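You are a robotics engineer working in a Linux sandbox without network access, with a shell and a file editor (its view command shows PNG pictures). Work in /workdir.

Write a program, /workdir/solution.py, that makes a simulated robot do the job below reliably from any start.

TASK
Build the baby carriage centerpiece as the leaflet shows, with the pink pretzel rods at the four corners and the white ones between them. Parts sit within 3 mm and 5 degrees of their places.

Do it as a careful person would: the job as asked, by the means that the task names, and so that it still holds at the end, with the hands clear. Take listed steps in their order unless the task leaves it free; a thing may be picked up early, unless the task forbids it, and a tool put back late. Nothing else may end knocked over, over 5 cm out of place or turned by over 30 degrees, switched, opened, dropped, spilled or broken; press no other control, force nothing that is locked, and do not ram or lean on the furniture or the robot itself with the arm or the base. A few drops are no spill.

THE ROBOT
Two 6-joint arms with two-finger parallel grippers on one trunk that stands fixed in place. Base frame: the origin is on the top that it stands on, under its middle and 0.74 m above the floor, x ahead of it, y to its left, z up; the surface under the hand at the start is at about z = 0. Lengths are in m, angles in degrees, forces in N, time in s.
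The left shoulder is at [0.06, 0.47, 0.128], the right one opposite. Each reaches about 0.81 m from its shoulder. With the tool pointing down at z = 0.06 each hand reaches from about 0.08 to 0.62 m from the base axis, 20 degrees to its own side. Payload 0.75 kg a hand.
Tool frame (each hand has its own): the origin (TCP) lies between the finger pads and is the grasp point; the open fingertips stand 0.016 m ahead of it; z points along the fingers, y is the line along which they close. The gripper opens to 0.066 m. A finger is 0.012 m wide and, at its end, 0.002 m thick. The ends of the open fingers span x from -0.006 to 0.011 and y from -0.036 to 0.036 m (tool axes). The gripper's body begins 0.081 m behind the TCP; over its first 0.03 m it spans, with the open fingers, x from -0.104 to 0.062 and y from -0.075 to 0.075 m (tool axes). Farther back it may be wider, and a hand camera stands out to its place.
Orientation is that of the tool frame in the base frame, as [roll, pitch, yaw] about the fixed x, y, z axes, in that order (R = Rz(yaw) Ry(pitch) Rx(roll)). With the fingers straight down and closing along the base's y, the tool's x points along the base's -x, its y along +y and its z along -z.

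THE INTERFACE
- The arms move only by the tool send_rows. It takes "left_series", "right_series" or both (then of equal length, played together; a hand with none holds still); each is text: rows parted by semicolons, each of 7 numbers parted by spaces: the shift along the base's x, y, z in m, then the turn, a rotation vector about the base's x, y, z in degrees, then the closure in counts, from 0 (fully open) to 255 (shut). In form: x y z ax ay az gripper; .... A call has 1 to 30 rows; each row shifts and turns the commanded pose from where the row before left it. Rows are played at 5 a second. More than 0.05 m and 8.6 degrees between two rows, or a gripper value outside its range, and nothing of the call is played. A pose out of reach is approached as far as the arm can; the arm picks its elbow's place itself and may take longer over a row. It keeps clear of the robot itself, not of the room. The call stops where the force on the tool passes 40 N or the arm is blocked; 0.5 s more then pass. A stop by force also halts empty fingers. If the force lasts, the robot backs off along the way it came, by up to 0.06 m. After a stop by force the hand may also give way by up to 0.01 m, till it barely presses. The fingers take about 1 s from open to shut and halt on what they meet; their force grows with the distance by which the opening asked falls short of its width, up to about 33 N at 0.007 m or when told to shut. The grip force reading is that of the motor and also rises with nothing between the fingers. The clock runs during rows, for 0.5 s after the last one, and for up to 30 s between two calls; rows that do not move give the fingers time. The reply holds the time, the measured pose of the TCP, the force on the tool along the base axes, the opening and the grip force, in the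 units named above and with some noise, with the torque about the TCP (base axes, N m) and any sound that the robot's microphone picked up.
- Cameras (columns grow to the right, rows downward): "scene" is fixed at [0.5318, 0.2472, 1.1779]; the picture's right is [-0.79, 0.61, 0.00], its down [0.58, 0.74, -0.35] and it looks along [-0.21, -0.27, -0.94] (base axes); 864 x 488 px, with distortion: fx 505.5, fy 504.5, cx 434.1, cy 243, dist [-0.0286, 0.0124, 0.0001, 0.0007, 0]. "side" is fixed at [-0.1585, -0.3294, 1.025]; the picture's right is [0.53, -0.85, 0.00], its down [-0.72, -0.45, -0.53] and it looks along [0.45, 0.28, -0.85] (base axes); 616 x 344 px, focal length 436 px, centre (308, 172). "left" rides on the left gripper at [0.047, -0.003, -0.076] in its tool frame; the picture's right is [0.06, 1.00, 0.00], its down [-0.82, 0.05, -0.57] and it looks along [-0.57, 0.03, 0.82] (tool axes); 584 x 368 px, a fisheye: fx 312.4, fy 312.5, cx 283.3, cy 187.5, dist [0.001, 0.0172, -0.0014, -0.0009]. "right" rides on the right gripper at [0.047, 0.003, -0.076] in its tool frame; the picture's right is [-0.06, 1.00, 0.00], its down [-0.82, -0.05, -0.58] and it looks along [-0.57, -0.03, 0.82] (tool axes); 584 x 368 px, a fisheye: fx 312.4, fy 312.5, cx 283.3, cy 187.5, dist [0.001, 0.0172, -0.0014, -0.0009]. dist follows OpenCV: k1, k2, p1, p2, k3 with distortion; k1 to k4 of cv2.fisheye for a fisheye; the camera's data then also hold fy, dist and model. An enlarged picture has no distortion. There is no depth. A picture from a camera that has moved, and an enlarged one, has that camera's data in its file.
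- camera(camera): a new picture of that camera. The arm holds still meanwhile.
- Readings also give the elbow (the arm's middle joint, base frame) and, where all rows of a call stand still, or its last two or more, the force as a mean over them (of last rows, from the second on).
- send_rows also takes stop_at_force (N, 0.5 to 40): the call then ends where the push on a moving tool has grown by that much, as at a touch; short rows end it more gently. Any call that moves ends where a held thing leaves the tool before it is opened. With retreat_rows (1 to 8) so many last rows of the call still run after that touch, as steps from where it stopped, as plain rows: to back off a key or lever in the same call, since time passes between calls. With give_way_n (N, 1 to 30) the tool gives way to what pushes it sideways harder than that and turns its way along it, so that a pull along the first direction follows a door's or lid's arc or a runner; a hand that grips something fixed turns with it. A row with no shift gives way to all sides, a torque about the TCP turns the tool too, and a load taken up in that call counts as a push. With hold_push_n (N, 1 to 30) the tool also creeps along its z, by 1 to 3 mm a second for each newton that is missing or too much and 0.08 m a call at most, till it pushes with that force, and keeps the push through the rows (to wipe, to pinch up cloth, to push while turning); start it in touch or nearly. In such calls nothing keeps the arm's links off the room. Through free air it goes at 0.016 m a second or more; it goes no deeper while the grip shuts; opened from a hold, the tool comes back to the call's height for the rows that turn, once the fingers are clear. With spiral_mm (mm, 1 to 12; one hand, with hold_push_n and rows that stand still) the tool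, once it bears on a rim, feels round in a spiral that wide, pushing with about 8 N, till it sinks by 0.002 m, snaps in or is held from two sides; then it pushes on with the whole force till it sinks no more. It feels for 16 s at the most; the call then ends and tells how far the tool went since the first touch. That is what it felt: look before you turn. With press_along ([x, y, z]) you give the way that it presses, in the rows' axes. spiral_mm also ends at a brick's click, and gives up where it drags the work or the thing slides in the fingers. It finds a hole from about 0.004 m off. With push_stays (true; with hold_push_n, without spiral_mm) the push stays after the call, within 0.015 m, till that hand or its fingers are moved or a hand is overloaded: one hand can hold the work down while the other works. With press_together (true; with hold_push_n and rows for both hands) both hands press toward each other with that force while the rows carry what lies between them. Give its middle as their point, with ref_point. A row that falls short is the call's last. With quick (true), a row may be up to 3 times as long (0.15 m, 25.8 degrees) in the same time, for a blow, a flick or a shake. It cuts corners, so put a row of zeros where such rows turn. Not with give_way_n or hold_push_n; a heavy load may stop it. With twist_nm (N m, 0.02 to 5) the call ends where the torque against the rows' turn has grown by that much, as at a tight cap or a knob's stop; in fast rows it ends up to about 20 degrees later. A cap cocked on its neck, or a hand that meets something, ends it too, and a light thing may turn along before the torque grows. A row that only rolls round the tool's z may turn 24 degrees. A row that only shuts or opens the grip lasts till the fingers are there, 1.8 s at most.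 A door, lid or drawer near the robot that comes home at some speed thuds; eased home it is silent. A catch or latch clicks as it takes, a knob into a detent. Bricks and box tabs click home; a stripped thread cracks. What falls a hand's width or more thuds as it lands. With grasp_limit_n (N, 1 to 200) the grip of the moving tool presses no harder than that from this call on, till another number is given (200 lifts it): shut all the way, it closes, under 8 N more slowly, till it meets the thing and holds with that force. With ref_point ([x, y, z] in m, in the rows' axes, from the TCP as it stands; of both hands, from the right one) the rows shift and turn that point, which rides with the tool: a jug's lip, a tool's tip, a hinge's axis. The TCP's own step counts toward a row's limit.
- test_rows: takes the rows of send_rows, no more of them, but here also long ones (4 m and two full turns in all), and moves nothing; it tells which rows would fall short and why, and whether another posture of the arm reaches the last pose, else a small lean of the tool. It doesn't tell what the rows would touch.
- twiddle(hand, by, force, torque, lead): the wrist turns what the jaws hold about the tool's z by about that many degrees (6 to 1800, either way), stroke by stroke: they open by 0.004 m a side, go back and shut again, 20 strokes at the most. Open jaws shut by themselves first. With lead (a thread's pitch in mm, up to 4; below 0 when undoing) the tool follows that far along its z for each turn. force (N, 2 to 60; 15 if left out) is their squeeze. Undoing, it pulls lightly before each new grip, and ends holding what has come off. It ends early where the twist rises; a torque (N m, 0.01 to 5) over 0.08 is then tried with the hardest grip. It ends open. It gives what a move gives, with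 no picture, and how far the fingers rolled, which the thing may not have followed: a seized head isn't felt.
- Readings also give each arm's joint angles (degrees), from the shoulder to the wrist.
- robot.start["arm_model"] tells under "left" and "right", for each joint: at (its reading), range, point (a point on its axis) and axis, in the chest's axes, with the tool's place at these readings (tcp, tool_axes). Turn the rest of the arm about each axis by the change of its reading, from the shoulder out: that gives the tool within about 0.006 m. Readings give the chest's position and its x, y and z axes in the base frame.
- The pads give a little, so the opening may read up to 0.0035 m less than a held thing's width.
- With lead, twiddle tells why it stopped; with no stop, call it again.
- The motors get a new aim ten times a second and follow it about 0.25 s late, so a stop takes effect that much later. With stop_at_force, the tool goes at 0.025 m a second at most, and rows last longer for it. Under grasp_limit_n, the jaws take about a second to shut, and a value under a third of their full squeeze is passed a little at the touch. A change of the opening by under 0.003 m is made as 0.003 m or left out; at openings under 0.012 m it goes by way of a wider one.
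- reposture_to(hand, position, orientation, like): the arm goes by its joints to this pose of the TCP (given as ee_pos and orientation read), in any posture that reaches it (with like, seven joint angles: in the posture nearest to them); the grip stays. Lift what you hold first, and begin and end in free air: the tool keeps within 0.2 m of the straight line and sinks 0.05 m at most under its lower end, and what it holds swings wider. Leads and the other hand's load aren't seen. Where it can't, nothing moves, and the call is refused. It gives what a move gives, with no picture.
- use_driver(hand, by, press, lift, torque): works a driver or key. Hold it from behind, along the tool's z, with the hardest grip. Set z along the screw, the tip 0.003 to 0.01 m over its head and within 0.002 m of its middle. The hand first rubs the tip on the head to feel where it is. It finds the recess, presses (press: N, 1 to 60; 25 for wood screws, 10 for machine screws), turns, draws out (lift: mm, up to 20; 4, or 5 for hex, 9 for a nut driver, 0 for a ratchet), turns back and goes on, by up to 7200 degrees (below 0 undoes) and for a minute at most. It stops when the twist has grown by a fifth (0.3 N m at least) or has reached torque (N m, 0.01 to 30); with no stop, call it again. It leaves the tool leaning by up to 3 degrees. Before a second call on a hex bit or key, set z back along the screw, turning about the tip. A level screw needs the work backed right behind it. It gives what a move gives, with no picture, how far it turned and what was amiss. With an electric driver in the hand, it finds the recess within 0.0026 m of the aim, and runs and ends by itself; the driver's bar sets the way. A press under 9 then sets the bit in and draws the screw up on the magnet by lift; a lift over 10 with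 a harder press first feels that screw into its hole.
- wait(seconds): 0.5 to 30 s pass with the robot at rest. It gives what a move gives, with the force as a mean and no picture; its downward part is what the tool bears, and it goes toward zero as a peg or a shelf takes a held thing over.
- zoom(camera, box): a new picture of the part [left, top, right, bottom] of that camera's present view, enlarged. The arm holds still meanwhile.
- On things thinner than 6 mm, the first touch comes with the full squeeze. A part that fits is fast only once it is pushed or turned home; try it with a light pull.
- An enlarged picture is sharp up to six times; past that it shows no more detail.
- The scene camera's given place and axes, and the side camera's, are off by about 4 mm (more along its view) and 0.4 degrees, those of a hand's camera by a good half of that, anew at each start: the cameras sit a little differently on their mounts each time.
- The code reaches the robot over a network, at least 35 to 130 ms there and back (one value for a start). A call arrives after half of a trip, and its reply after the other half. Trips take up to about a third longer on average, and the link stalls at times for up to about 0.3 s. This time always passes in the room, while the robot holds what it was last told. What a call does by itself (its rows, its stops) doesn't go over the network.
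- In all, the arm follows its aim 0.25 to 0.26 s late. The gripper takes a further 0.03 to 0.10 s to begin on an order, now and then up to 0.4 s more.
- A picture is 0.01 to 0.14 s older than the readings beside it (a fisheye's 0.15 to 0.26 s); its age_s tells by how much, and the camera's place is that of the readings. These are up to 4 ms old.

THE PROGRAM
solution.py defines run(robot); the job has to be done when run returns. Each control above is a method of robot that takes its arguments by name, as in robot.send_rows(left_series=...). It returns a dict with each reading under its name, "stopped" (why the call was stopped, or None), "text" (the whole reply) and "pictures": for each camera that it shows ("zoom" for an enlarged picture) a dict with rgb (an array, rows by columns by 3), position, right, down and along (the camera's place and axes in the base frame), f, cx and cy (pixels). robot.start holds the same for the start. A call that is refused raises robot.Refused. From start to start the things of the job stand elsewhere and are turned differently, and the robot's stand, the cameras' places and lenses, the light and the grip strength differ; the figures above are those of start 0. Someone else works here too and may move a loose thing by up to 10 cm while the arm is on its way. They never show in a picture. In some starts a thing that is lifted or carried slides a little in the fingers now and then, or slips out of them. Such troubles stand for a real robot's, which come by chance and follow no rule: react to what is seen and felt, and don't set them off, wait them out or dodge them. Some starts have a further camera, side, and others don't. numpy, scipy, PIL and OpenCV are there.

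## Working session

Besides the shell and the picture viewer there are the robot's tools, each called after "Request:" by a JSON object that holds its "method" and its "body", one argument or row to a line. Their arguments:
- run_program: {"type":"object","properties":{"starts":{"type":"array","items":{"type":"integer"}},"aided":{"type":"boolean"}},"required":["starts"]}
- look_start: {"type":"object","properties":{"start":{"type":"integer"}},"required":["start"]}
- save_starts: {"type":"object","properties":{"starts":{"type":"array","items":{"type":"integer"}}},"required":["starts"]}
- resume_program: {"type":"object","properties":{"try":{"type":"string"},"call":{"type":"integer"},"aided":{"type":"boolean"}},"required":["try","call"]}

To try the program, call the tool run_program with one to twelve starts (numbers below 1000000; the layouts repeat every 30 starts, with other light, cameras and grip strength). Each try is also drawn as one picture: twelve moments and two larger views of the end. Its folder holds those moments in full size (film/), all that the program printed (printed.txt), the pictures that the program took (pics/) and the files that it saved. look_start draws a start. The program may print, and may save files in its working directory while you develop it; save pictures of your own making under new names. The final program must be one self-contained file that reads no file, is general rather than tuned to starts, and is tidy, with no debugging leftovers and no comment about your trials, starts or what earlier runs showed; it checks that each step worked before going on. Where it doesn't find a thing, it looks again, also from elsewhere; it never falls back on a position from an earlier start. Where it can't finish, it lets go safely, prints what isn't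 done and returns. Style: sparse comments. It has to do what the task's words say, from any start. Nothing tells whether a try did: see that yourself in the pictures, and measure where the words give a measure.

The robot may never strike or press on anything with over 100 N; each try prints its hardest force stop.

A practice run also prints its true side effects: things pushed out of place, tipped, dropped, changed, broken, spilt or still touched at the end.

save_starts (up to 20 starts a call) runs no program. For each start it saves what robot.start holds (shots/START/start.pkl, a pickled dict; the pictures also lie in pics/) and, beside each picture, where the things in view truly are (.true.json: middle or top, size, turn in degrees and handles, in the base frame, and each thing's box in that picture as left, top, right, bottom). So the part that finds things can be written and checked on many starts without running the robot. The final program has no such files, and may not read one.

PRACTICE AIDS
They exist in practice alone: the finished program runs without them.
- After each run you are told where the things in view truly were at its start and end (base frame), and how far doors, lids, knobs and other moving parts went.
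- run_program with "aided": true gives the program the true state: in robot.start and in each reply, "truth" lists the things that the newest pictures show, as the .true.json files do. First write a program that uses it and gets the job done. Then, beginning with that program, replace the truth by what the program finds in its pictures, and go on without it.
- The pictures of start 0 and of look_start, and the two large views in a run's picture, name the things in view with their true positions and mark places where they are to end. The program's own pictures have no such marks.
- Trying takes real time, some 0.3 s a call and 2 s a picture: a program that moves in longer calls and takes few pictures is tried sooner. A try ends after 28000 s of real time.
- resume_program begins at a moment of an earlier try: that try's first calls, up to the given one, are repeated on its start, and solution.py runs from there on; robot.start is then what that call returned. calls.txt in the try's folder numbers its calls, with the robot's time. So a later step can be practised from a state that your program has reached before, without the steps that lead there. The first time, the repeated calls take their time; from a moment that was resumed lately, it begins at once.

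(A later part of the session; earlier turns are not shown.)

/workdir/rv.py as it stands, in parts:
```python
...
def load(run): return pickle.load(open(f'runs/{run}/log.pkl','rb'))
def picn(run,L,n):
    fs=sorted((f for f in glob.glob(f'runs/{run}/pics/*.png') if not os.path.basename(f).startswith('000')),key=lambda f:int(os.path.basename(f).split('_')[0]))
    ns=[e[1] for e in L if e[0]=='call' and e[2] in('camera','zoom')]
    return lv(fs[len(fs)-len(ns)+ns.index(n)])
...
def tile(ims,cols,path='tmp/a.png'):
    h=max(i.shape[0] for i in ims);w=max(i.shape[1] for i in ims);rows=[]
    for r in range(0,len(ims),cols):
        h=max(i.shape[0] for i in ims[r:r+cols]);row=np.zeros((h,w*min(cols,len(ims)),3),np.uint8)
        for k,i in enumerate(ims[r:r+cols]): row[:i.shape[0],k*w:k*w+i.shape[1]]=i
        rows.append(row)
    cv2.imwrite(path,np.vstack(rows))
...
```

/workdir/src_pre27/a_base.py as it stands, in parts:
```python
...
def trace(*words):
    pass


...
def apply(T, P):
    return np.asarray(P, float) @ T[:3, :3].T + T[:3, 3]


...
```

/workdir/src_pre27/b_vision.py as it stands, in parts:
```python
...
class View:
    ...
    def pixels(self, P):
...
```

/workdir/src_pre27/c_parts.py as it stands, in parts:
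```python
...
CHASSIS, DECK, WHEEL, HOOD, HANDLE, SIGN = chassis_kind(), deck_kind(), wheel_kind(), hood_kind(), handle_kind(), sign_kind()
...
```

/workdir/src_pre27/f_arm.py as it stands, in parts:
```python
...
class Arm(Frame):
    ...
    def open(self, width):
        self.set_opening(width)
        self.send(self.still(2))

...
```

View /workdir/tmp/a.png

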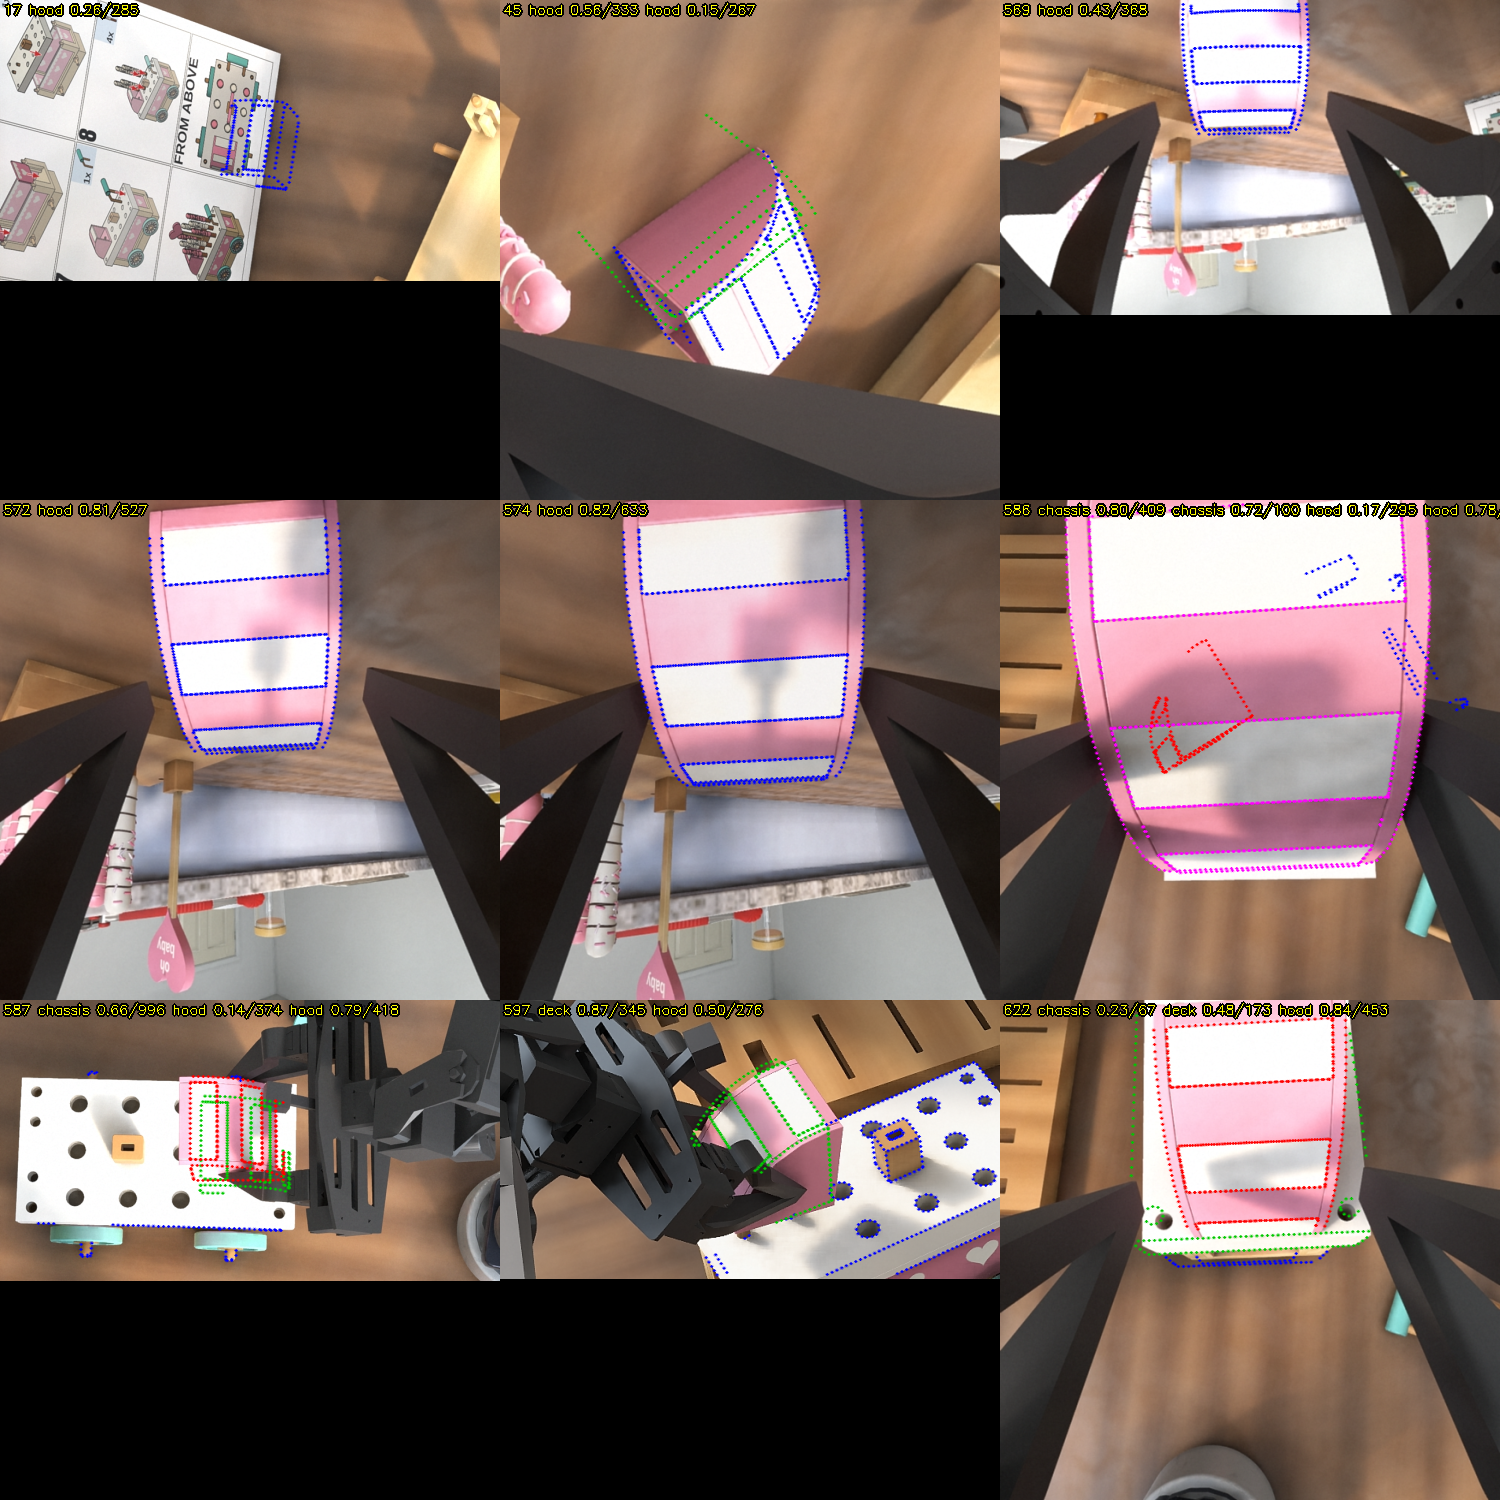

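```bash
cd /workdir && cat src/d_search.py; sed -n 1,22p runs/027_start134/trace.txt | cut -c1-150; grep -h "survey.*hood" runs/02[467]_*/trace.txt | awk '{print $4,$6}' | tr '\n' ';'; cat restore.py; rm -f tmp/a.png; ls runs/027_start134/pics | head -30 | tr '\n' ' '
```

```text
# ---------------------------------------------------------------- searching a picture for things on the table

CELL, LEVEL = 0.0025, 0.008
TINTS = {TEAL: (0, -1, 0), PINK: (0, 0.45, -0.8), WHITE: (0.6, 0, -0.4)}


class Template:
    """Edge and colour samples of a shape as seen from above."""

    def __init__(self, shape):
        centre, radius = shape.bounds
        self.centre, self.radius = np.r_[centre[:2], 0], np.linalg.norm((shape.corners() - centre)[:, :2], axis=1).max()
        eye = self.centre + (0.001, 0.002, 3.0)
        view = View(dict(rgb=np.zeros((1600, 1600, 3), np.uint8), position=eye, right=EX, down=-EY, along=-EZ, f=8000, cx=800, cy=800))
        e = Edges(shape, np.eye(4), view, step=8)
        rows = np.flatnonzero(np.abs(e.along[:, 2]) < 0.9)
        rows = rows[np.unique(np.linspace(0, len(rows) - 1, 110).astype(int))]
        self.edges = [(p - self.centre, np.arctan2(n[1], n[0]), tuple(CONTRAST[a, b]))
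                      for p, n, a, b in zip(e.P[rows], e.across[rows], *e.paint[:, rows])]
        spots = self.centre + np.c_[np.random.default_rng(0).uniform(-radius, radius, (6000, 2)), np.zeros(6000)]
        t, paint, _ = shape.cast(eye, unit(spots - eye))
        hits = eye + unit(spots - eye) * np.minimum(t, 9)[:, None] - self.centre
        self.spots = [(hits[i], p) for p in TINTS for i in np.flatnonzero(paint == p)[:min(24, (paint == p).sum() // 3)]]


class Ground:
    """A picture laid out on level planes over a patch of the table."""

    def __init__(self, view, low, high):
        self.view, self.eye, self.low, self.high = view, view.T, low, high
        c = np.log(view.rgb.astype(np.float32) + 24) @ OPPONENTS
        self.colours = cv2.GaussianBlur(c, (0, 0), max(0.5, 0.4 * CELL * view.f / max(view.T[2, 3], 0.2)))

    def plane(self, xs, ys, z):
        """The colours on a plane, and their gradients."""
        X, Y = np.meshgrid(xs, ys, indexing='ij')
        self.view.T = self.eye
        uv = self.view.pixels(np.c_[X.ravel(), Y.ravel(), np.full(X.size, z)]).reshape(X.shape + (2,))
        c = cv2.remap(self.colours, uv.astype(np.float32), None, cv2.INTER_LINEAR, borderMode=cv2.BORDER_REPLICATE)
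        seen = self.view.inside(uv, 1)
        gx, gy = (cv2.Sobel(c, -1, i, 1 - i, ksize=3, scale=1 / (8 * 0.03)) * seen[..., None] for i in (0, 1))
        return (c - np.median(c[seen][::7], 0) if seen.any() else c) * seen[..., None], gx, gy

    @staticmethod
    def edge_map(gx, gy, sector, contrast):
        c, s = float(np.cos(sector * np.pi / 12)), float(np.sin(sector * np.pi / 12))
        across, along = gx * c + gy * s, gx * s - gy * c
        g = np.maximum(cv2.transform(across * across - 3 * along * along, np.ones((1, 3))), 0)
        if any(contrast):
            g *= cv2.transform(across, np.array([contrast], float)) > 0
        return cv2.dilate((g / (g + 2) * 255).astype(np.uint8), np.ones((2, 2), np.uint8))

    def search(self, template, count):
        """The best few poses on the table, each with a score from 0 to 1."""
        m, found = int(template.radius / CELL) + 2, []
        xs, ys = (np.arange(a - m * CELL, b + m * CELL, CELL) for a, b in zip(self.low, self.high))
        nx, ny = len(xs) - 2 * m, len(ys) - 2 * m
        yaws = np.linspace(0, 2 * np.pi, int(np.clip(template.radius / CELL * 3.2, 36, 150)), endpoint=False)
        scores = np.zeros((len(yaws), nx, ny), np.uint16)

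        def vote(k, p, layer):
            i, j = m + np.round(rot(EZ * yaws[k])[:2] @ p / CELL).astype(int)
            scores[k] += layer[i:i + nx, j:j + ny]

        for level in {round(p[2] / LEVEL) for p, *_ in template.edges + template.spots}:
            (colours, gx, gy), maps = self.plane(xs, ys, level * LEVEL), {}
            for p, angle, contrast in [e for e in template.edges if round(e[0][2] / LEVEL) == level]:
                for k, yaw in enumerate(yaws):
                    key = round((angle + yaw) / np.pi * 12) % (24 if any(contrast) else 12), contrast
                    if key not in maps:
                        maps[key] = self.edge_map(gx, gy, *key)
                    vote(k, p, maps[key])
            for p, paint in [s for s in template.spots if round(s[0][2] / LEVEL) == level]:
                if paint not in maps:
                    maps[paint] = (np.clip(colours @ np.float32(TINTS[paint]) / 0.4, 0, 1) * 255).astype(np.uint8)
                for k in range(len(yaws)):
                    vote(k, p, maps[paint])
        for _ in range(count):
            k, i, j = np.unravel_index(scores.argmax(), scores.shape)
            T = flat(xs[i + m], ys[j + m], yaws[k]) @ pose(-template.centre)
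            found.append((scores[k, i, j] / (255 * len(template.edges + template.spots)), T))
            near = (k + np.arange(-(len(yaws) // 14), len(yaws) // 14 + 1)) % len(yaws)
            scores[near, max(i - 6, 0):i + 7, max(j - 6, 0):j + 7] = 0
        return found
6 13s survey scene leaflet 0.88
10 13s survey scene chassis 0.75
11 13s survey scene panel rack 0.77
12 13s survey scene rod rack 0.63
13 13s survey scene deck 0.83
17 13s survey scene hood 0.34
18 13s survey scene handle 0.91
18 13s kitchen scene -6.18 0.73 90 [0.08 0.13 0.71 0.73 0.73 0.35 0.35 0.34 0.51 0.53 0.52]
23 13s survey side hood 0.18
23 13s vantage right [0.13 0.08 0.33] hidden 0.0 score 0.39
26 34s survey right hood 0.17
27 39s vantage right [-0.   -0.19  0.4 ] hidden 0.0 score 0.26
30 43s survey right hood 0.22
31 48s vantage left [0.08 0.13 0.33] hidden 0.0 score 0.4
36 56s survey left hood 0.25
38 66s vantage left [0.11 0.11 0.33] hidden 0.0 score 0.33
42 71s survey left hood 0.13
43 77s vantage right [-0.27  0.01  0.36] hidden 0.0 score -0.28
45 77s survey right hood 0.56
46 77s redness right [0.24 0.51 0.12 0.1  0.49 0.16 0.45 0.22]
47 77s rethink rod rack 1 0.61 0.61 [ 1.85  0.43 -3.23  0.03  0.04 -0.01]
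47 77s redness scene [0.03 0.18 0.05 0.05  nan 0.04 0.12  nan]
scene 0.85;scene 0.88;scene 0.9;scene 0.85;scene 0.91;scene 0.9;scene 0.9;scene 0.89;scene 0.88;scene 0.43;side 0.25;right 0.37;right 0.75;scene 0.93;scene 0.89;scene 0.86;scene 0.89;scene 0.91;scene 0.93;scene 0.89;scene 0.9;scene 0.91;scene 0.88;scene 0.88;scene 0.91;scene 0.91;scene 0.8;scene 0.88;scene 0.35;side 0.68;scene 0.91;scene 0.88;scene 0.34;side 0.18;right 0.17;right 0.22;left 0.25;left 0.13;right 0.56;scene 0.91;scene 0.86;scene 0.93;scene 0.9;scene 0.87;scene 0.9;scene 0.9;"""restore(run,n): a Builder whose things are as believed at call n of a logged run"""
from state import *
def restore(run,n,L=None):
    L=L or load(run);f=[e[2] for e in L if e[0]=='fit' and e[1]<=n][-1]
    last=[e[2] for e in L if e[0]=='locate' and e[1]<=n]
    w=Builder(Fake(0));w.things=[]
    for nm,T in f['things']:
        if nm=='kitchen': w.kitchen=w.add(KITCHEN,None,ortho(T),spread(0,4,0,0,0,0));continue
        t=w.add(KINDS[nm],None,ortho(T),spread(.3,.3,.3,.2,.2,.2))
        t.rest=min(t.kind.rests,key=lambda R:np.linalg.norm(R[2,:3]-t.T[2,:3]))
    for stage in (BODY_STEPS,[DECK_STEP],WHEEL_STEPS.values(),TOP_STEPS):
        for kind,seats in stage:
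            for s in seats:
                base=w.all_of(s.base)[0]
                for t in w.all_of(kind):
                    if not t.parent and np.linalg.norm(apply(t.T,kind.middle)-apply(base.T@s.T,kind.middle))<.012:
                        loc=inv(base.T)@t.T;t.reset(base,loc,spread(.3,.3,.3,.2,.2,.2));t.seat,t.home=s,True
                        t.placed=min((s.T@S for S in kind.turns+[turn(EZ,np.pi)]*(kind is DECK)),key=lambda P:gap(P,loc)[1])
    for rack,parts in STOCK.items():
        r=w.all_of(rack)[0]
        for t in w.things:
            if not t.parent and t is not r and any(np.linalg.norm((r.T@T)[:3,3]-t.T[:3,3])<.008 for _,T in parts): t.reset(r,inv(r.T)@t.T,spread(.3,.3,.3,.2,.2,.2))
    for a in w.arms.values(): a.q=PARKED.copy()
    w.chance,w.unchecked,w.shoves=np.random.default_rng(0),[],0
    return w
def plot(w,extra=(),path='tmp/a.png',s=900):
    im=np.full((int(.8*s),int(1.3*s),3),255,np.uint8);P=lambda p:(int((.65-p[1])*s),int((.7-p[0])*s))
    for k,T,col in [(t.kind,t.T,(0,0,0)) for t in w.things]+[(k,T,(0,0,255)) for k,T in extra]:
        for b in k.boxes:
            c=apply(T,np.array([(x,y,z) for x in b[0] for y in b[1] for z in b[2]]));h=cv2.convexHull(np.array([P(p) for p in c]))
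            cv2.polylines(im,[h],True,col,1)
    for sh in SHOULDER.values(): cv2.circle(im,P(sh),8,(255,0,0),2)
    return im
000_left.json 000_left.png 000_right.json 000_right.png 000_scene.json 000_scene.png 000_side.json 000_side.png 007_scene.json 007_scene.png 008_zoom.json 008_zoom.png 009_zoom.json 009_zoom.png 011_zoom.json 011_zoom.png 012_zoom.json 012_zoom.png 013_zoom.json 013_zoom.png 014_zoom.json 014_zoom.png 015_zoom.json 015_zoom.png 016_zoom.json 016_zoom.png 018_zoom.json 018_zoom.png 019_zoom.json 019_zoom.png 
```

```bash
cd /workdir && grep -l -E "survey scene hood 0\.[0-5]" runs/02*/trace.txt runs/01[6]*/trace.txt; cat > tmp/t81.py <<'EOF'
from rv import *
# the hood in the first scene picture of some runs
ims=[]
for run in sys.argv[1:]:
    L=load(run);f=[e[2] for e in L if e[0]=='fit' and e[2]['kind']=='hood'][0]
    n=[e[1] for e in L if e[0]=='call' and e[2]=='camera'][0];v=picn(run,L,n)
    uv=v.pixels(apply(f['T'],HOOD.middle)[None])[0].astype(int)
    c=v.rgb[max(uv[1]-45,0):uv[1]+45,uv[0]-45:uv[0]+45,::-1];ims.append(cv2.resize(c,(360,360),interpolation=cv2.INTER_CUBIC))
tile(ims,4)
EOF
rm -f tmp/a.png; ./py tmp/t81.py $(grep -l -E "survey scene hood 0\.[0-5]" runs/02[0-7]*/trace.txt | cut -d/ -f2) 027_start124 027_start150; sed -n '/^OPPONENTS/,/^class/p;/^CONTRAST/,/^$/p' src/b_vision.py | head -30; cat t_search.py | head -40
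```

```text
runs/024_start96/trace.txt
runs/027_start126/trace.txt
runs/027_start134/trace.txt
OPPONENTS = np.float32([[0.33, 1.6, 0.7], [0.34, -1.6, 0.7], [0.33, 0, -1.4]])


class View:
CONTRAST = contrast_table()
cat: t_search.py: No such file or directory
```

View /workdir/tmp/a.png

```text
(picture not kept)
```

```bash
cd /workdir; awk '$1>=636 && $1<=756' runs/027_start160/trace.txt | cut -c1-150 | grep -v vantage | head -48; for r in 026 027; do echo $r; grep -h -o -E "(touch up|plan) [a-z]+( panel| rod)?" runs/${r}_*/trace.txt | sort | uniq -c | tr '\n' ';'; echo; done
```

```text
638 1155s inspect wheel True [-0.11  0.8   0.75  0.77  0.07 -0.21] 1.1 0.8 doubt 0.41
638 1155s plan handle right 3.87 [89.  0.  5.] tilt 59.95
643 1170s close in handle 0.88 [ -0.51   1.14 -44.1    0.97   0.8   -0.06]
646 1173s close in handle 0.87 [ -0.13  -0.98 -21.83   0.23   0.18   0.16]
651 1182s gripped handle 5.4 [ 0.14  0.3   0.03  0.11 -0.07 -0.13]
652 1184s lifted 5.4
658 1203s rethink handle 2 0.19 0.3 [ 18.79  -1.01  -5.55   0.03  -9.57 -14.75]
658 1203s rethink handle 1 0.2 0.28 [ 25.47  16.64  -9.48   6.88 -13.63  -9.17]
658 1203s rethink handle 1 0.21 0.35 [-6.01 -2.68 -2.92 -3.72  5.48  1.4 ]
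659 1203s rethink handle 1 0.16 0.26 [17.93  5.21  9.67  4.66 -8.61 -3.61]
660 1203s rethink handle 1 0.42 0.55 [ 8.96  4.28  1.56  4.24 -5.09 -5.56]
664 1222s rethink handle 1 0.49 0.51 [ 0.6  -1.02 -0.14 -0.78 -0.22 -1.68]
664 1222s watch [0.77 0.92 0.81 0.86 0.84] [0.   0.   0.   0.   0.48] [38.59  7.33] 0.77 [-1.56  0.29 -4.55]
667 1225s rethink handle 2 0.19 0.45 [10.09 -3.4  -6.06 -2.25 -5.54 -9.44]
667 1225s rethink handle 1 0.14 0.35 [ 44.22  28.24   0.03  19.61 -30.74 -17.03]
667 1225s rethink handle 1 0.22 0.41 [ 0.49  0.32 -2.88  0.12 -1.33 -3.  ]
668 1225s rethink handle 1 0.15 0.26 [10.13  4.81  0.32  4.14 -8.73 -5.03]
669 1225s rethink handle 1 0.37 0.49 [ 2.91  3.87 -1.73  4.42 -2.56 -4.08]
671 1234s rethink handle 1 0.06 0.23 [19.39  5.64  3.37  1.61 -8.28 -4.02]
671 1234s watch [0.91 0.98 0.86 0.93 0.89] [0. 0. 0. 0. 0.] [28.25  0.63] 0.68 [-0.17  0.19  0.13]
672 1237s TROUBLE the handle is not seen in the fingers
672 1237s plan handle right 0.0 [89.  0.  5.] tilt 60.8
675 1241s rethink handle 2 0.15 0.41 [ 10.6   -4.68  -5.    -3.33  -6.74 -10.47]
675 1241s rethink handle 1 0.17 0.39 [ 24.58  16.66  -2.47  11.27 -18.3  -10.41]
675 1241s rethink handle 1 0.11 0.24 [ 26.21  15.96   5.77  18.77 -24.11 -14.38]
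676 1241s rethink handle 1 0.14 0.27 [12.78  4.75  6.4   4.73 -7.31 -4.23]
677 1241s rethink handle 1 0.46 0.58 [ 5.1   4.98 -2.06  4.2  -4.46 -4.02]
677 1241s watch [0.74 0.9  0.8  0.86] [0.   0.   0.   0.45] [37.31  1.39] 1.06 [-0.44  0.06 -0.5 ]
680 1247s rethink handle 2 0.12 0.32 [ 12.33  -2.64  -4.77  -3.1   -7.43 -10.98]
680 1247s rethink handle 1 0.19 0.37 [ 43.87  29.34  -0.08  19.61 -29.87 -16.75]
680 1247s rethink handle 1 0.06 0.19 [ 32.32  18.98   7.01  19.1  -27.63 -12.83]
681 1247s rethink handle 1 0.18 0.26 [10.3   5.2  -0.66  3.66 -7.23 -5.65]
682 1247s rethink handle 1 0.34 0.51 [ 4.65  5.65 -3.24  5.01 -2.73 -4.67]
684 1256s rethink handle 1 0.28 0.43 [ 3.99 -0.67 -3.38 -0.52 -3.67 -3.83]
684 1256s watch [0.9  0.99 0.87 0.93 0.9 ] [0. 0. 0. 0. 0.] [28.44  0.48] 1.05 [-0.1   0.04  0.2 ]
685 1258s TROUBLE the handle is not seen in the fingers
685 1258s plan handle right 0.0 [89.  0.  5.] tilt 61.19
688 1262s rethink handle 2 0.33 0.4 [  4.56   4.08  -3.95   3.32  -1.95 -10.92]
688 1262s rethink handle 1 0.18 0.42 [ 24.65  19.6  -11.83  10.41 -15.36 -13.41]
688 1262s rethink handle 1 0.47 0.46 [ 0.21 -0.78 -0.03 -0.5  -0.02 -0.92]
688 1262s watch [0.83 0.95] [0.47 0.  ] [33.03  3.04] 0.59 [-0.31  0.11 -2.  ]
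691 1266s rethink handle 2 0.3 0.44 [10.15 -2.92 -3.56 -1.94 -5.7  -7.1 ]
691 1266s rethink handle 1 0.22 0.41 [ 40.16  37.37 -13.63  20.51 -24.49 -14.95]
691 1266s rethink handle 1 0.35 0.4 [ 1.04 -0.61 -0.76 -0.16 -1.43 -1.4 ]
692 1266s rethink handle 1 0.16 0.3 [ 7.91  4.18  0.58  3.83 -6.08 -5.09]
693 1266s rethink handle 1 0.35 0.53 [ 4.26  4.71  0.05  5.2  -3.31 -3.08]
695 1275s rethink handle 1 0.06 0.28 [17.04  4.08  3.61  1.26 -8.15 -4.3 ]
695 1275s watch [0.9  0.97 0.85 0.96 0.87] [0. 0. 0. 0. 0.] [28.73  0.74] 0.57 [-0.08  0.17 -0.13]
026
     13 plan deck;     24 plan end panel;     14 plan handle;     16 plan hood;     24 plan long panel;     48 plan pink rod;     12 plan sign;     53 plan wheel;     49 plan white rod;      4 touch up pink rod;      1 touch up sign;     17 touch up wheel;
027
     15 plan deck;     24 plan end panel;     17 plan handle;     16 plan hood;     26 plan long panel;     51 plan pink rod;     12 plan sign;     55 plan wheel;     48 plan white rod;      4 touch up hood;      2 touch up long panel;      3 touch up pink rod;      2 touch up sign;     30 touch up wheel;      1 touch up white rod;
```

```bash
cd /workdir && for s in 126:1042 137:1020 139:1060; do echo "== $s"; awk -v a=${s#*:} '$1>=a' runs/027_start${s%:*}/trace.txt | grep -E "inspect|nudge|touch up|plan|TROUBLE" | awk '!($3=="inspect" && ($(NF-3)<1.9 && $(NF-2)<3))' | cut -c1-130 | head -36; done
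```

```text
== 126:1042
1042 1696s plan sign right 0.31 [20.  0. 26.] tilt 45.0
1079 1755s inspect sign True [ 0.6   0.42 -0.61 -0.51 -2.86 -0.21] 3.83 2.91 doubt 0.16
1082 1761s inspect sign True [ 0.59  0.13 -0.7  -0.63 -2.9   0.02] 3.86 2.97 doubt 0.22
1090 1776s nudge 0 [-7.22  1.87 -0.88] right 15.0
1097 1787s inspect sign True [ 0.37 -0.12 -0.62 -1.94 -0.07  0.01] 2.77 1.94 doubt 0.29
1100 1792s inspect sign True [ 0.28 -0.48 -0.06 -2.33  0.03  0.1 ] 3.0 2.34 doubt 0.22
1111 1814s nudge 1 [ 0.32  5.65 -0.33] right 30.0
1118 1826s inspect sign True [ 0.45  0.49 -0.14  1.8   0.03  0.37] 2.24 1.84 doubt 0.23
1128 1841s inspect wheel True [-0.1  -1.52 -1.18 -0.38 -0.14 -0.09] 1.93 0.4 doubt 0.25
1131 1841s inspect sign True [ 0.58  0.67 -1.35  2.13 -0.12  0.29] 2.53 2.16 doubt 0.27
1135 1854s inspect sign True [ 0.36  0.66 -1.39  2.13 -0.03  0.22] 2.52 2.14 doubt 0.23
1167 1896s nudge 1 [-0.08 -5.59 -1.21] right 15.0
1175 1907s inspect sign True [-0.04  0.67 -1.02  2.24  0.03 -0.19] 2.65 2.25 doubt 0.31
1180 1922s inspect sign True [ 0.27  0.97 -0.89  2.38 -0.05 -0.15] 2.57 2.38 doubt 0.22
1190 1940s nudge 1 [ 0.2  -5.53 -1.06] right 15.0
1197 1951s inspect sign True [ 0.29 -0.02 -0.72 -2.03 -0.03  0.07] 3.0 2.03 doubt 0.23
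1200 1956s inspect sign True [ 0.61  0.38 -0.94 -1.84 -0.17  0.01] 3.13 1.85 doubt 0.19
1211 1977s nudge 1 [ 0.09  5.27 -1.  ] right 30.0
1218 1988s inspect sign True [ 0.37  0.03 -0.41  0.08  1.14  0.11] 2.07 1.15 doubt 0.3
1227 2005s inspect wheel True [-2.61  0.26  0.    0.14  0.06  0.46] 2.63 0.48 doubt 0.19
1232 2023s inspect wheel True [-2.65  0.36  0.27  0.09 -0.34  0.39] 2.69 0.4 doubt 0.16
1235 2023s inspect sign True [-0.38 -0.   -3.16  0.96  1.23  0.05] 2.03 1.56 doubt 0.5
1240 2023s inspect white rod True [-0.58  0.05  0.44 -0.81 -2.27 -0.33] 3.34 2.4 doubt 0.21
1257 2041s touch up wheel 4.07 0.29 2.57
1277 2087s inspect wheel True [ 0.37  2.72  0.6   1.    0.27 -2.55] 2.81 2.73 doubt 0.38
1279 2092s inspect wheel True [ 1.53  3.72  1.31  1.03  0.21 -2.05] 4.23 2.29 doubt 0.44
1279 2092s touch up wheel 2.58 3.72 2.01
1298 2120s inspect wheel True [ 0.51  2.74  0.66  1.08  0.04 -2.34] 2.87 2.58 doubt 0.37
1300 2124s inspect wheel True [ 1.02  3.23  1.14  1.01  0.01 -1.92] 3.57 2.17 doubt 0.45
1300 2124s plan wheel left 2.7 [56. 56. 30.] tilt 44.81
1329 2171s inspect wheel True [ 0.75  3.34  1.05  0.89  0.2  -0.85] 3.58 1.23 doubt 0.38
1335 2188s inspect wheel True [ 1.13  3.09  0.52  1.42  0.42 -0.77] 3.33 1.61 doubt 0.14
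1335 2188s touch up wheel 2.81 3.09 1.25
1356 2234s inspect wheel True [ 0.58  2.94  0.91  1.1   0.21 -0.61] 3.13 1.26 doubt 0.38
1358 2238s inspect wheel True [2.06 3.87 1.9  1.17 0.11 0.13] 4.78 1.18 doubt 0.44
1358 2238s touch up wheel 2.67 3.87 2.81
== 137:1020
1026 1686s inspect sign True [-0.72 -0.38 -0.46 -2.05  2.87 -0.05] 4.43 3.53 doubt 0.21
1029 1691s inspect sign True [-0.77 -0.56 -0.33 -2.24  2.93  0.05] 4.51 3.68 doubt 0.21
1042 1720s nudge 0 [ 7.18  5.55 -0.6 ] left 30.0
1049 1731s inspect sign True [-0.43 -0.12 -0.41 -2.1   0.99 -0.  ] 3.18 2.33 doubt 0.22
1053 1742s inspect sign True [ 0.14 -1.98 -3.61 -1.31  1.46  1.33] 2.28 2.37 doubt 0.37
1053 1742s touch up sign 0.31 -3.61 1.99
1080 1784s inspect wheel True [ 0.49  2.3  -0.79  0.25  0.6  -0.49] 2.48 0.55 doubt 0.23
1084 1797s inspect wheel True [ 0.68  3.81  0.16  0.61  0.79 -0.71] 3.87 0.93 doubt 0.11
1090 1797s inspect wheel True [-0.48  2.69  1.27  0.87 -0.13  1.28] 3.01 1.55 doubt 0.11
1093 1805s inspect wheel True [-2.12  1.28  1.98  0.01 -0.64  1.18] 3.17 1.18 doubt 0.38
1115 1805s touch up wheel 3.31 3.74 0.66
1141 1857s touch up wheel 2.17 1.44 3.1
1141 1857s plan wheel left 2.17 [56. 56. 30.] tilt 55.0
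== 139:1060
1085 1661s inspect sign True [-0.2   0.37 -0.8   0.04 -2.41  0.16] 3.79 2.42 doubt 0.46
1087 1661s inspect sign True [-0.15  0.42 -0.76  0.07 -2.46  0.21] 3.81 2.47 doubt 0.35
1099 1688s nudge 0 [-6.84  0.22 -0.89] right 15.0
1106 1699s inspect sign True [-0.22  0.6  -0.61  0.22  1.64  0.05] 2.23 1.66 doubt 0.41
1113 1713s inspect wheel True [-0.43 -0.73  2.44 -1.9   1.41  0.61] 2.58 2.0 doubt 0.35
1117 1722s inspect wheel True [-3.23 -0.58  2.91 -0.16  1.75 -0.16] 4.39 0.22 doubt 0.34
1129 1729s inspect white rod True [-1.19  0.11  0.47  1.19 -1.06  0.21] 2.74 1.59 doubt 0.41
1147 1741s touch up wheel 1.45 0.58 4.36
1147 1741s plan wheel right 0.94 [-56.  56.  30.] tilt 52.24
1199 1831s inspect sign True [-0.34  0.25 -0.5   0.2   2.61 -0.46] 3.53 2.66 doubt 0.31
1203 1842s inspect sign True [-0.12  0.38 -0.98  0.02  2.61 -0.2 ] 3.76 2.61 doubt 0.27
1238 1888s nudge 0 [ 7.28  0.18 -0.97] right 15.0
1245 1898s inspect sign True [ 0.68 -0.09 -0.15 -0.28 -2.69 -0.06] 3.32 2.7 doubt 0.38
1250 1910s inspect sign True [ 0.58 -0.36 -0.9  -0.2  -2.78 -0.22] 3.54 2.8 doubt 0.24
1261 1930s nudge 0 [-7.12  0.19 -1.07] right 15.0
1269 1942s inspect sign True [-0.63  0.03 -0.68  0.15  2.73 -0.11] 3.42 2.73 doubt 0.3
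1272 1947s inspect sign True [-0.57  0.2  -0.61  0.24  2.67  0.49] 3.4 2.73 doubt 0.21
1283 1968s nudge 0 [ 6.68 -0.38 -0.67] right 15.0
1290 1979s inspect sign True [-0.44  0.21 -0.6   2.24 -0.08  0.06] 3.16 2.24 doubt 0.19
1293 1983s inspect sign True [-0.61  0.18 -0.55  2.25 -0.04 -0.18] 3.23 2.26 doubt 0.25
1302 1998s nudge 1 [-0.79 -5.96 -0.66] right 30.0
```

```bash
cd /workdir && cat > tmp/t82.py <<'EOF'
import re,glob,sys
# each wheel release: last watch (views, out) and the inspections that follow
for f in sorted(glob.glob(f'/workdir/runs/{sys.argv[1]}_*/trace.txt')):
    kind=None;last=None;o=[];cur=None
    for l in open(f):
        m=re.match(r'(\d+) \d+s (plan|touch up) ([a-z ]+?) (left|right|[-\d])',l)
        if m: kind=m[3];last=None;cur=None;how=m[2][0]
        elif kind=='wheel' and ' watch ' in l:
            g=re.findall(r'\[([^\]]*)\]',l);last=(l.split()[0],len(g[0].split()),float(g[2].split()[0]))
        elif kind=='wheel' and ' inspect wheel' in l and last:
            v=[float(x) for x in re.findall(r'\[([^\]]*)\]',l)[0].split()];d=float(l.split(']')[1].split()[0])
            if cur is None: cur=[f'{how}{last[0]}:v{last[1]} {last[2]:.1f} ->'];o.append(cur)
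            cur.append(f'{abs(v[1]):.1f}/{d:.1f}')
            if d<2.25 or len(cur)>2: last=None
    print(f.split('/')[-2][9:],' | '.join(' '.join(c) for c in o if float(c[0].split()[1])>1.5 or len(c)>2))
EOF
python3 tmp/t82.py 027; awk '$1>=1358' runs/027_start126/trace.txt | grep -E "inspect wheel|touch|watch|plan" | cut -c1-130 | head -30
```

```text
124 
126 t1274:v1 2.7 -> 2.7/2.8 3.7/4.2 | t1294:v1 2.9 -> 2.7/2.9 3.2/3.6 | p1325:v1 3.0 -> 3.3/3.6 3.1/3.3 | t1353:v1 3.0 -> 2.9/3.1 3.9/4.8 | t1372:v1 2.7 -> 2.2/2.3 3.0/3.5
129 
133 p532:v2 1.8 -> 0.8/0.8
134 t561:v1 3.2 -> 0.1/0.2
136 
137 t403:v2 0.8 -> 3.0/3.1 3.2/3.4 | t425:v2 0.7 -> 2.8/3.0 3.4/4.2 | p503:v2 1.8 -> 1.3/1.4 | p541:v2 1.4 -> 2.0/2.4 2.5/3.4 | t567:v1 3.3 -> 0.9/1.1
139 p432:v2 1.9 -> 1.2/1.4
150 p335:v1 2.7 -> 0.5/0.6 | p408:v1 3.1 -> 0.5/0.5
157 t397:v2 2.1 -> 1.1/1.2 | p517:v2 2.6 -> 0.5/0.5 | p558:v1 2.6 -> 2.6/2.9 3.1/3.7 | t585:v2 -2.6 -> 2.5/2.7 3.4/3.9 | p660:v2 1.8 -> 1.1/1.7
160 p429:v2 1.4 -> 3.6/3.7 4.2/4.9 | t450:v2 1.1 -> 2.6/2.8 3.2/3.8 | t471:v2 1.4 -> 2.7/2.9 1.6/2.6 | t612:v1 2.2 -> 0.2/0.3
168 p506:v2 0.6 -> 1.5/2.6 2.2/3.7 | p601:v2 1.6 -> 1.3/1.4
1358 2238s inspect wheel True [2.06 3.87 1.9  1.17 0.11 0.13] 4.78 1.18 doubt 0.44
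1358 2238s touch up wheel 2.67 3.87 2.81
1370 2255s watch [0.62] [0.81] [2.83 0.59] 0.29 [ 1.35  0.37 -0.1 ]
1372 2258s watch [0.61] [0.81] [2.73 0.15] 0.29 [ 0.11 -0.15  0.2 ]
1375 2263s inspect wheel True [ 0.45  2.17  0.57  1.21  0.44 -0.86] 2.29 1.48 doubt 0.38
1376 2263s inspect wheel True [ 1.71  3.   -0.06  0.91 -0.68 -1.2 ] 3.45 1.51 doubt 0.44
1379 2271s inspect wheel True [ 0.77  2.1   0.23  0.89 -0.57 -0.76] 2.25 1.17 doubt 0.15
1381 2271s inspect wheel True [ 0.1  -0.24 -1.35 -0.36 -0.1  -0.32] 1.37 0.49 doubt 0.23
1384 2278s inspect wheel True [ 0.16  1.5   0.21  1.06  0.4  -0.54] 1.53 1.19 doubt 0.19
1386 2278s inspect wheel True [ 0.1  -0.58 -1.22 -0.39 -0.07 -0.39] 1.36 0.55 doubt 0.23
1422 2319s touch up pink rod 0.68 1.8 0.79
1441 2370s watch [0.9  0.82] [0.78 0.57] [1.42 0.96] 0.22 [-0.16 -0.07 -1.75]
1444 2372s watch [0.9  0.83] [0.72 0.52] [0.26 0.85] 0.24 [ 0.13 -0.18  0.01]
1470 2418s inspect wheel True [-0.18  1.93 -0.22  0.79 -0.61  0.28] 1.95 0.84 doubt 0.18
1472 2418s inspect wheel True [ 0.16 -0.12 -1.28 -0.2  -0.13 -0.18] 1.29 0.27 doubt 0.22
1480 2441s inspect wheel True [-0.82  1.45  0.27  0.58  0.46  0.56] 1.69 0.81 doubt 0.16
1482 2441s inspect wheel True [-0.14 -0.67 -0.86 -0.02 -0.28  0.26] 1.1 0.26 doubt 0.32
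```

```bash
cd /workdir && cat src/e_belief.py; ./py rv.py 027_start126 1329 1335 1358 027_start160 435 455 027_start137 408 s=500 c=3
```

```text
# ---------------------------------------------------------------- one Kalman filter over all poses

def adjoint(T):
    R = T[:3, :3]
    A = np.zeros((6, 6))
    A[:3, :3] = A[3:, 3:] = R
    A[:3, 3:] = np.cross(T[:3, 3], R.T).T
    return A


def moved_cov(cov, T):
    """A covariance given in the frame T, seen from the frame in which T is given."""
    return adjoint(T) @ cov @ adjoint(T).T


class Belief:
    def __init__(self):
        self.P, self.frames = np.zeros((0, 0)), []

    def grow(self, frame, cov):
        self.P = block_diag(self.P, cov)
        self.frames.append(frame)
        return slice(len(self.P) - len(cov), len(self.P))

    def link(self, a, b):
        """How the state's errors move frame b relative to frame a, in b's axes."""
        return adjoint(inv(b.T)) @ (b.sensitivity() - (a.sensitivity() if a else 0))

    def doubt(self, a, b):
        H = self.link(a, b)
        return H @ self.P @ H.T

    def observe(self, a, b, info, pull):
        """Takes in a measurement of b relative to a, given in information form about the present estimate."""
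        def between():
            return inv(a.T) @ b.T if a else b.T

        H = self.link(a, b)
        PH = self.P @ H.T
        S = H @ PH
        gain = np.linalg.inv(np.eye(6) + info @ S)
        goal = between() @ twist(S @ gain @ pull)
        step = PH @ gain @ pull
        for _ in range(3):
            for frame in self.frames:
                frame.correct(step[frame.at])
            step = PH @ np.linalg.solve(S + 1e-10 * np.eye(6), untwist(inv(between()) @ goal))
        self.P = self.P - PH @ gain @ info @ PH.T
        self.P = (self.P + self.P.T) / 2


class Frame:
    """A pose relative to a parent frame, with its share of the filter's state."""

    def __init__(self, belief, parent, local, cov):
        self.belief, self.parent, self.local = belief, parent, local
        self.at = belief.grow(self, cov)

    @property
    def T(self):
        return self.parent.T @ self.local if self.parent else self.local

    def sensitivity(self):
        S = self.parent.sensitivity() if self.parent else np.zeros((6, len(self.belief.P)))
        S[:, self.at] = adjoint(self.T)
        return S

    def correct(self, step):
        self.local = self.local @ twist(step)

    def loosen(self, cov):
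        self.belief.P[self.at, self.at] += cov

    def reset(self, parent, local, cov):
        self.parent, self.local = parent, local
        self.belief.P[self.at] = self.belief.P[:, self.at] = 0
        self.loosen(cov)

    def attach(self, parent):
        H, P = self.belief.link(parent, self), self.belief.P
        self.parent, self.local = parent, inv(parent.T) @ self.T if parent else self.T
        P[self.at] = H @ P
        P[:, self.at] = P @ H.T

    def rides_on(self, other):
        return self is other or bool(self.parent) and self.parent.rides_on(other)


class Thing(Frame):
    def __init__(self, belief, kind, parent, local, cov):
        super().__init__(belief, parent, local, cov)
        self.kind, self.rest, self.origin = kind, np.eye(4), None
        self.seat, self.placed, self.home = None, None, False
        self.setbacks, self.shunned = 0, []

    @property
    def root(self):
        return self.parent.root if isinstance(self.parent, Thing) else self

    @property
    def steady(self):
        return self.kind in (CHASSIS, DECK, HOOD, *STOCK) and self.kind.at_rest(self.rest)

    def play(self):
        """How it may have moved unnoticed, as a covariance in its own frame."""
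        if self.seat:
            way = np.r_[self.local[:3, :3].T @ self.seat.way, 0, 0, 0]
            return spread(0.6, 0.6, 0.6, 2, 2, 2) + np.outer(way, way) * (4 * MM) ** 2
        if isinstance(self.parent, Thing):
            return spread(1.5, 1.5, 1, 3, 3, 3)
        if self.parent:
            return moved_cov(spread(5, 0.3, 5, 1.5, 8, 1.5), inv(self.local) @ pose(PAD))
        about = pose(self.kind.middle, self.rest[:3, :3].T)
        return moved_cov(spread(6, 6, 0.1, 0.05, 0.05, 3) if self.steady else spread(5, 5, 5, 7, 14, 5), about)


class Missing(Failed):
    def __init__(self, thing):
        super().__init__(f'the {thing.kind.name} is not where it was')
        self.thing = thing


class Stuck(Missing):
    def __init__(self, thing):
        Failed.__init__(self, f'there is no way to fit the {thing.kind.name}')
        self.thing = thing


class Dropped(Failed):
    def __init__(self, thing):
        super().__init__(f'the {thing.kind.name} slipped out of the fingers')
        self.thing = thing
```

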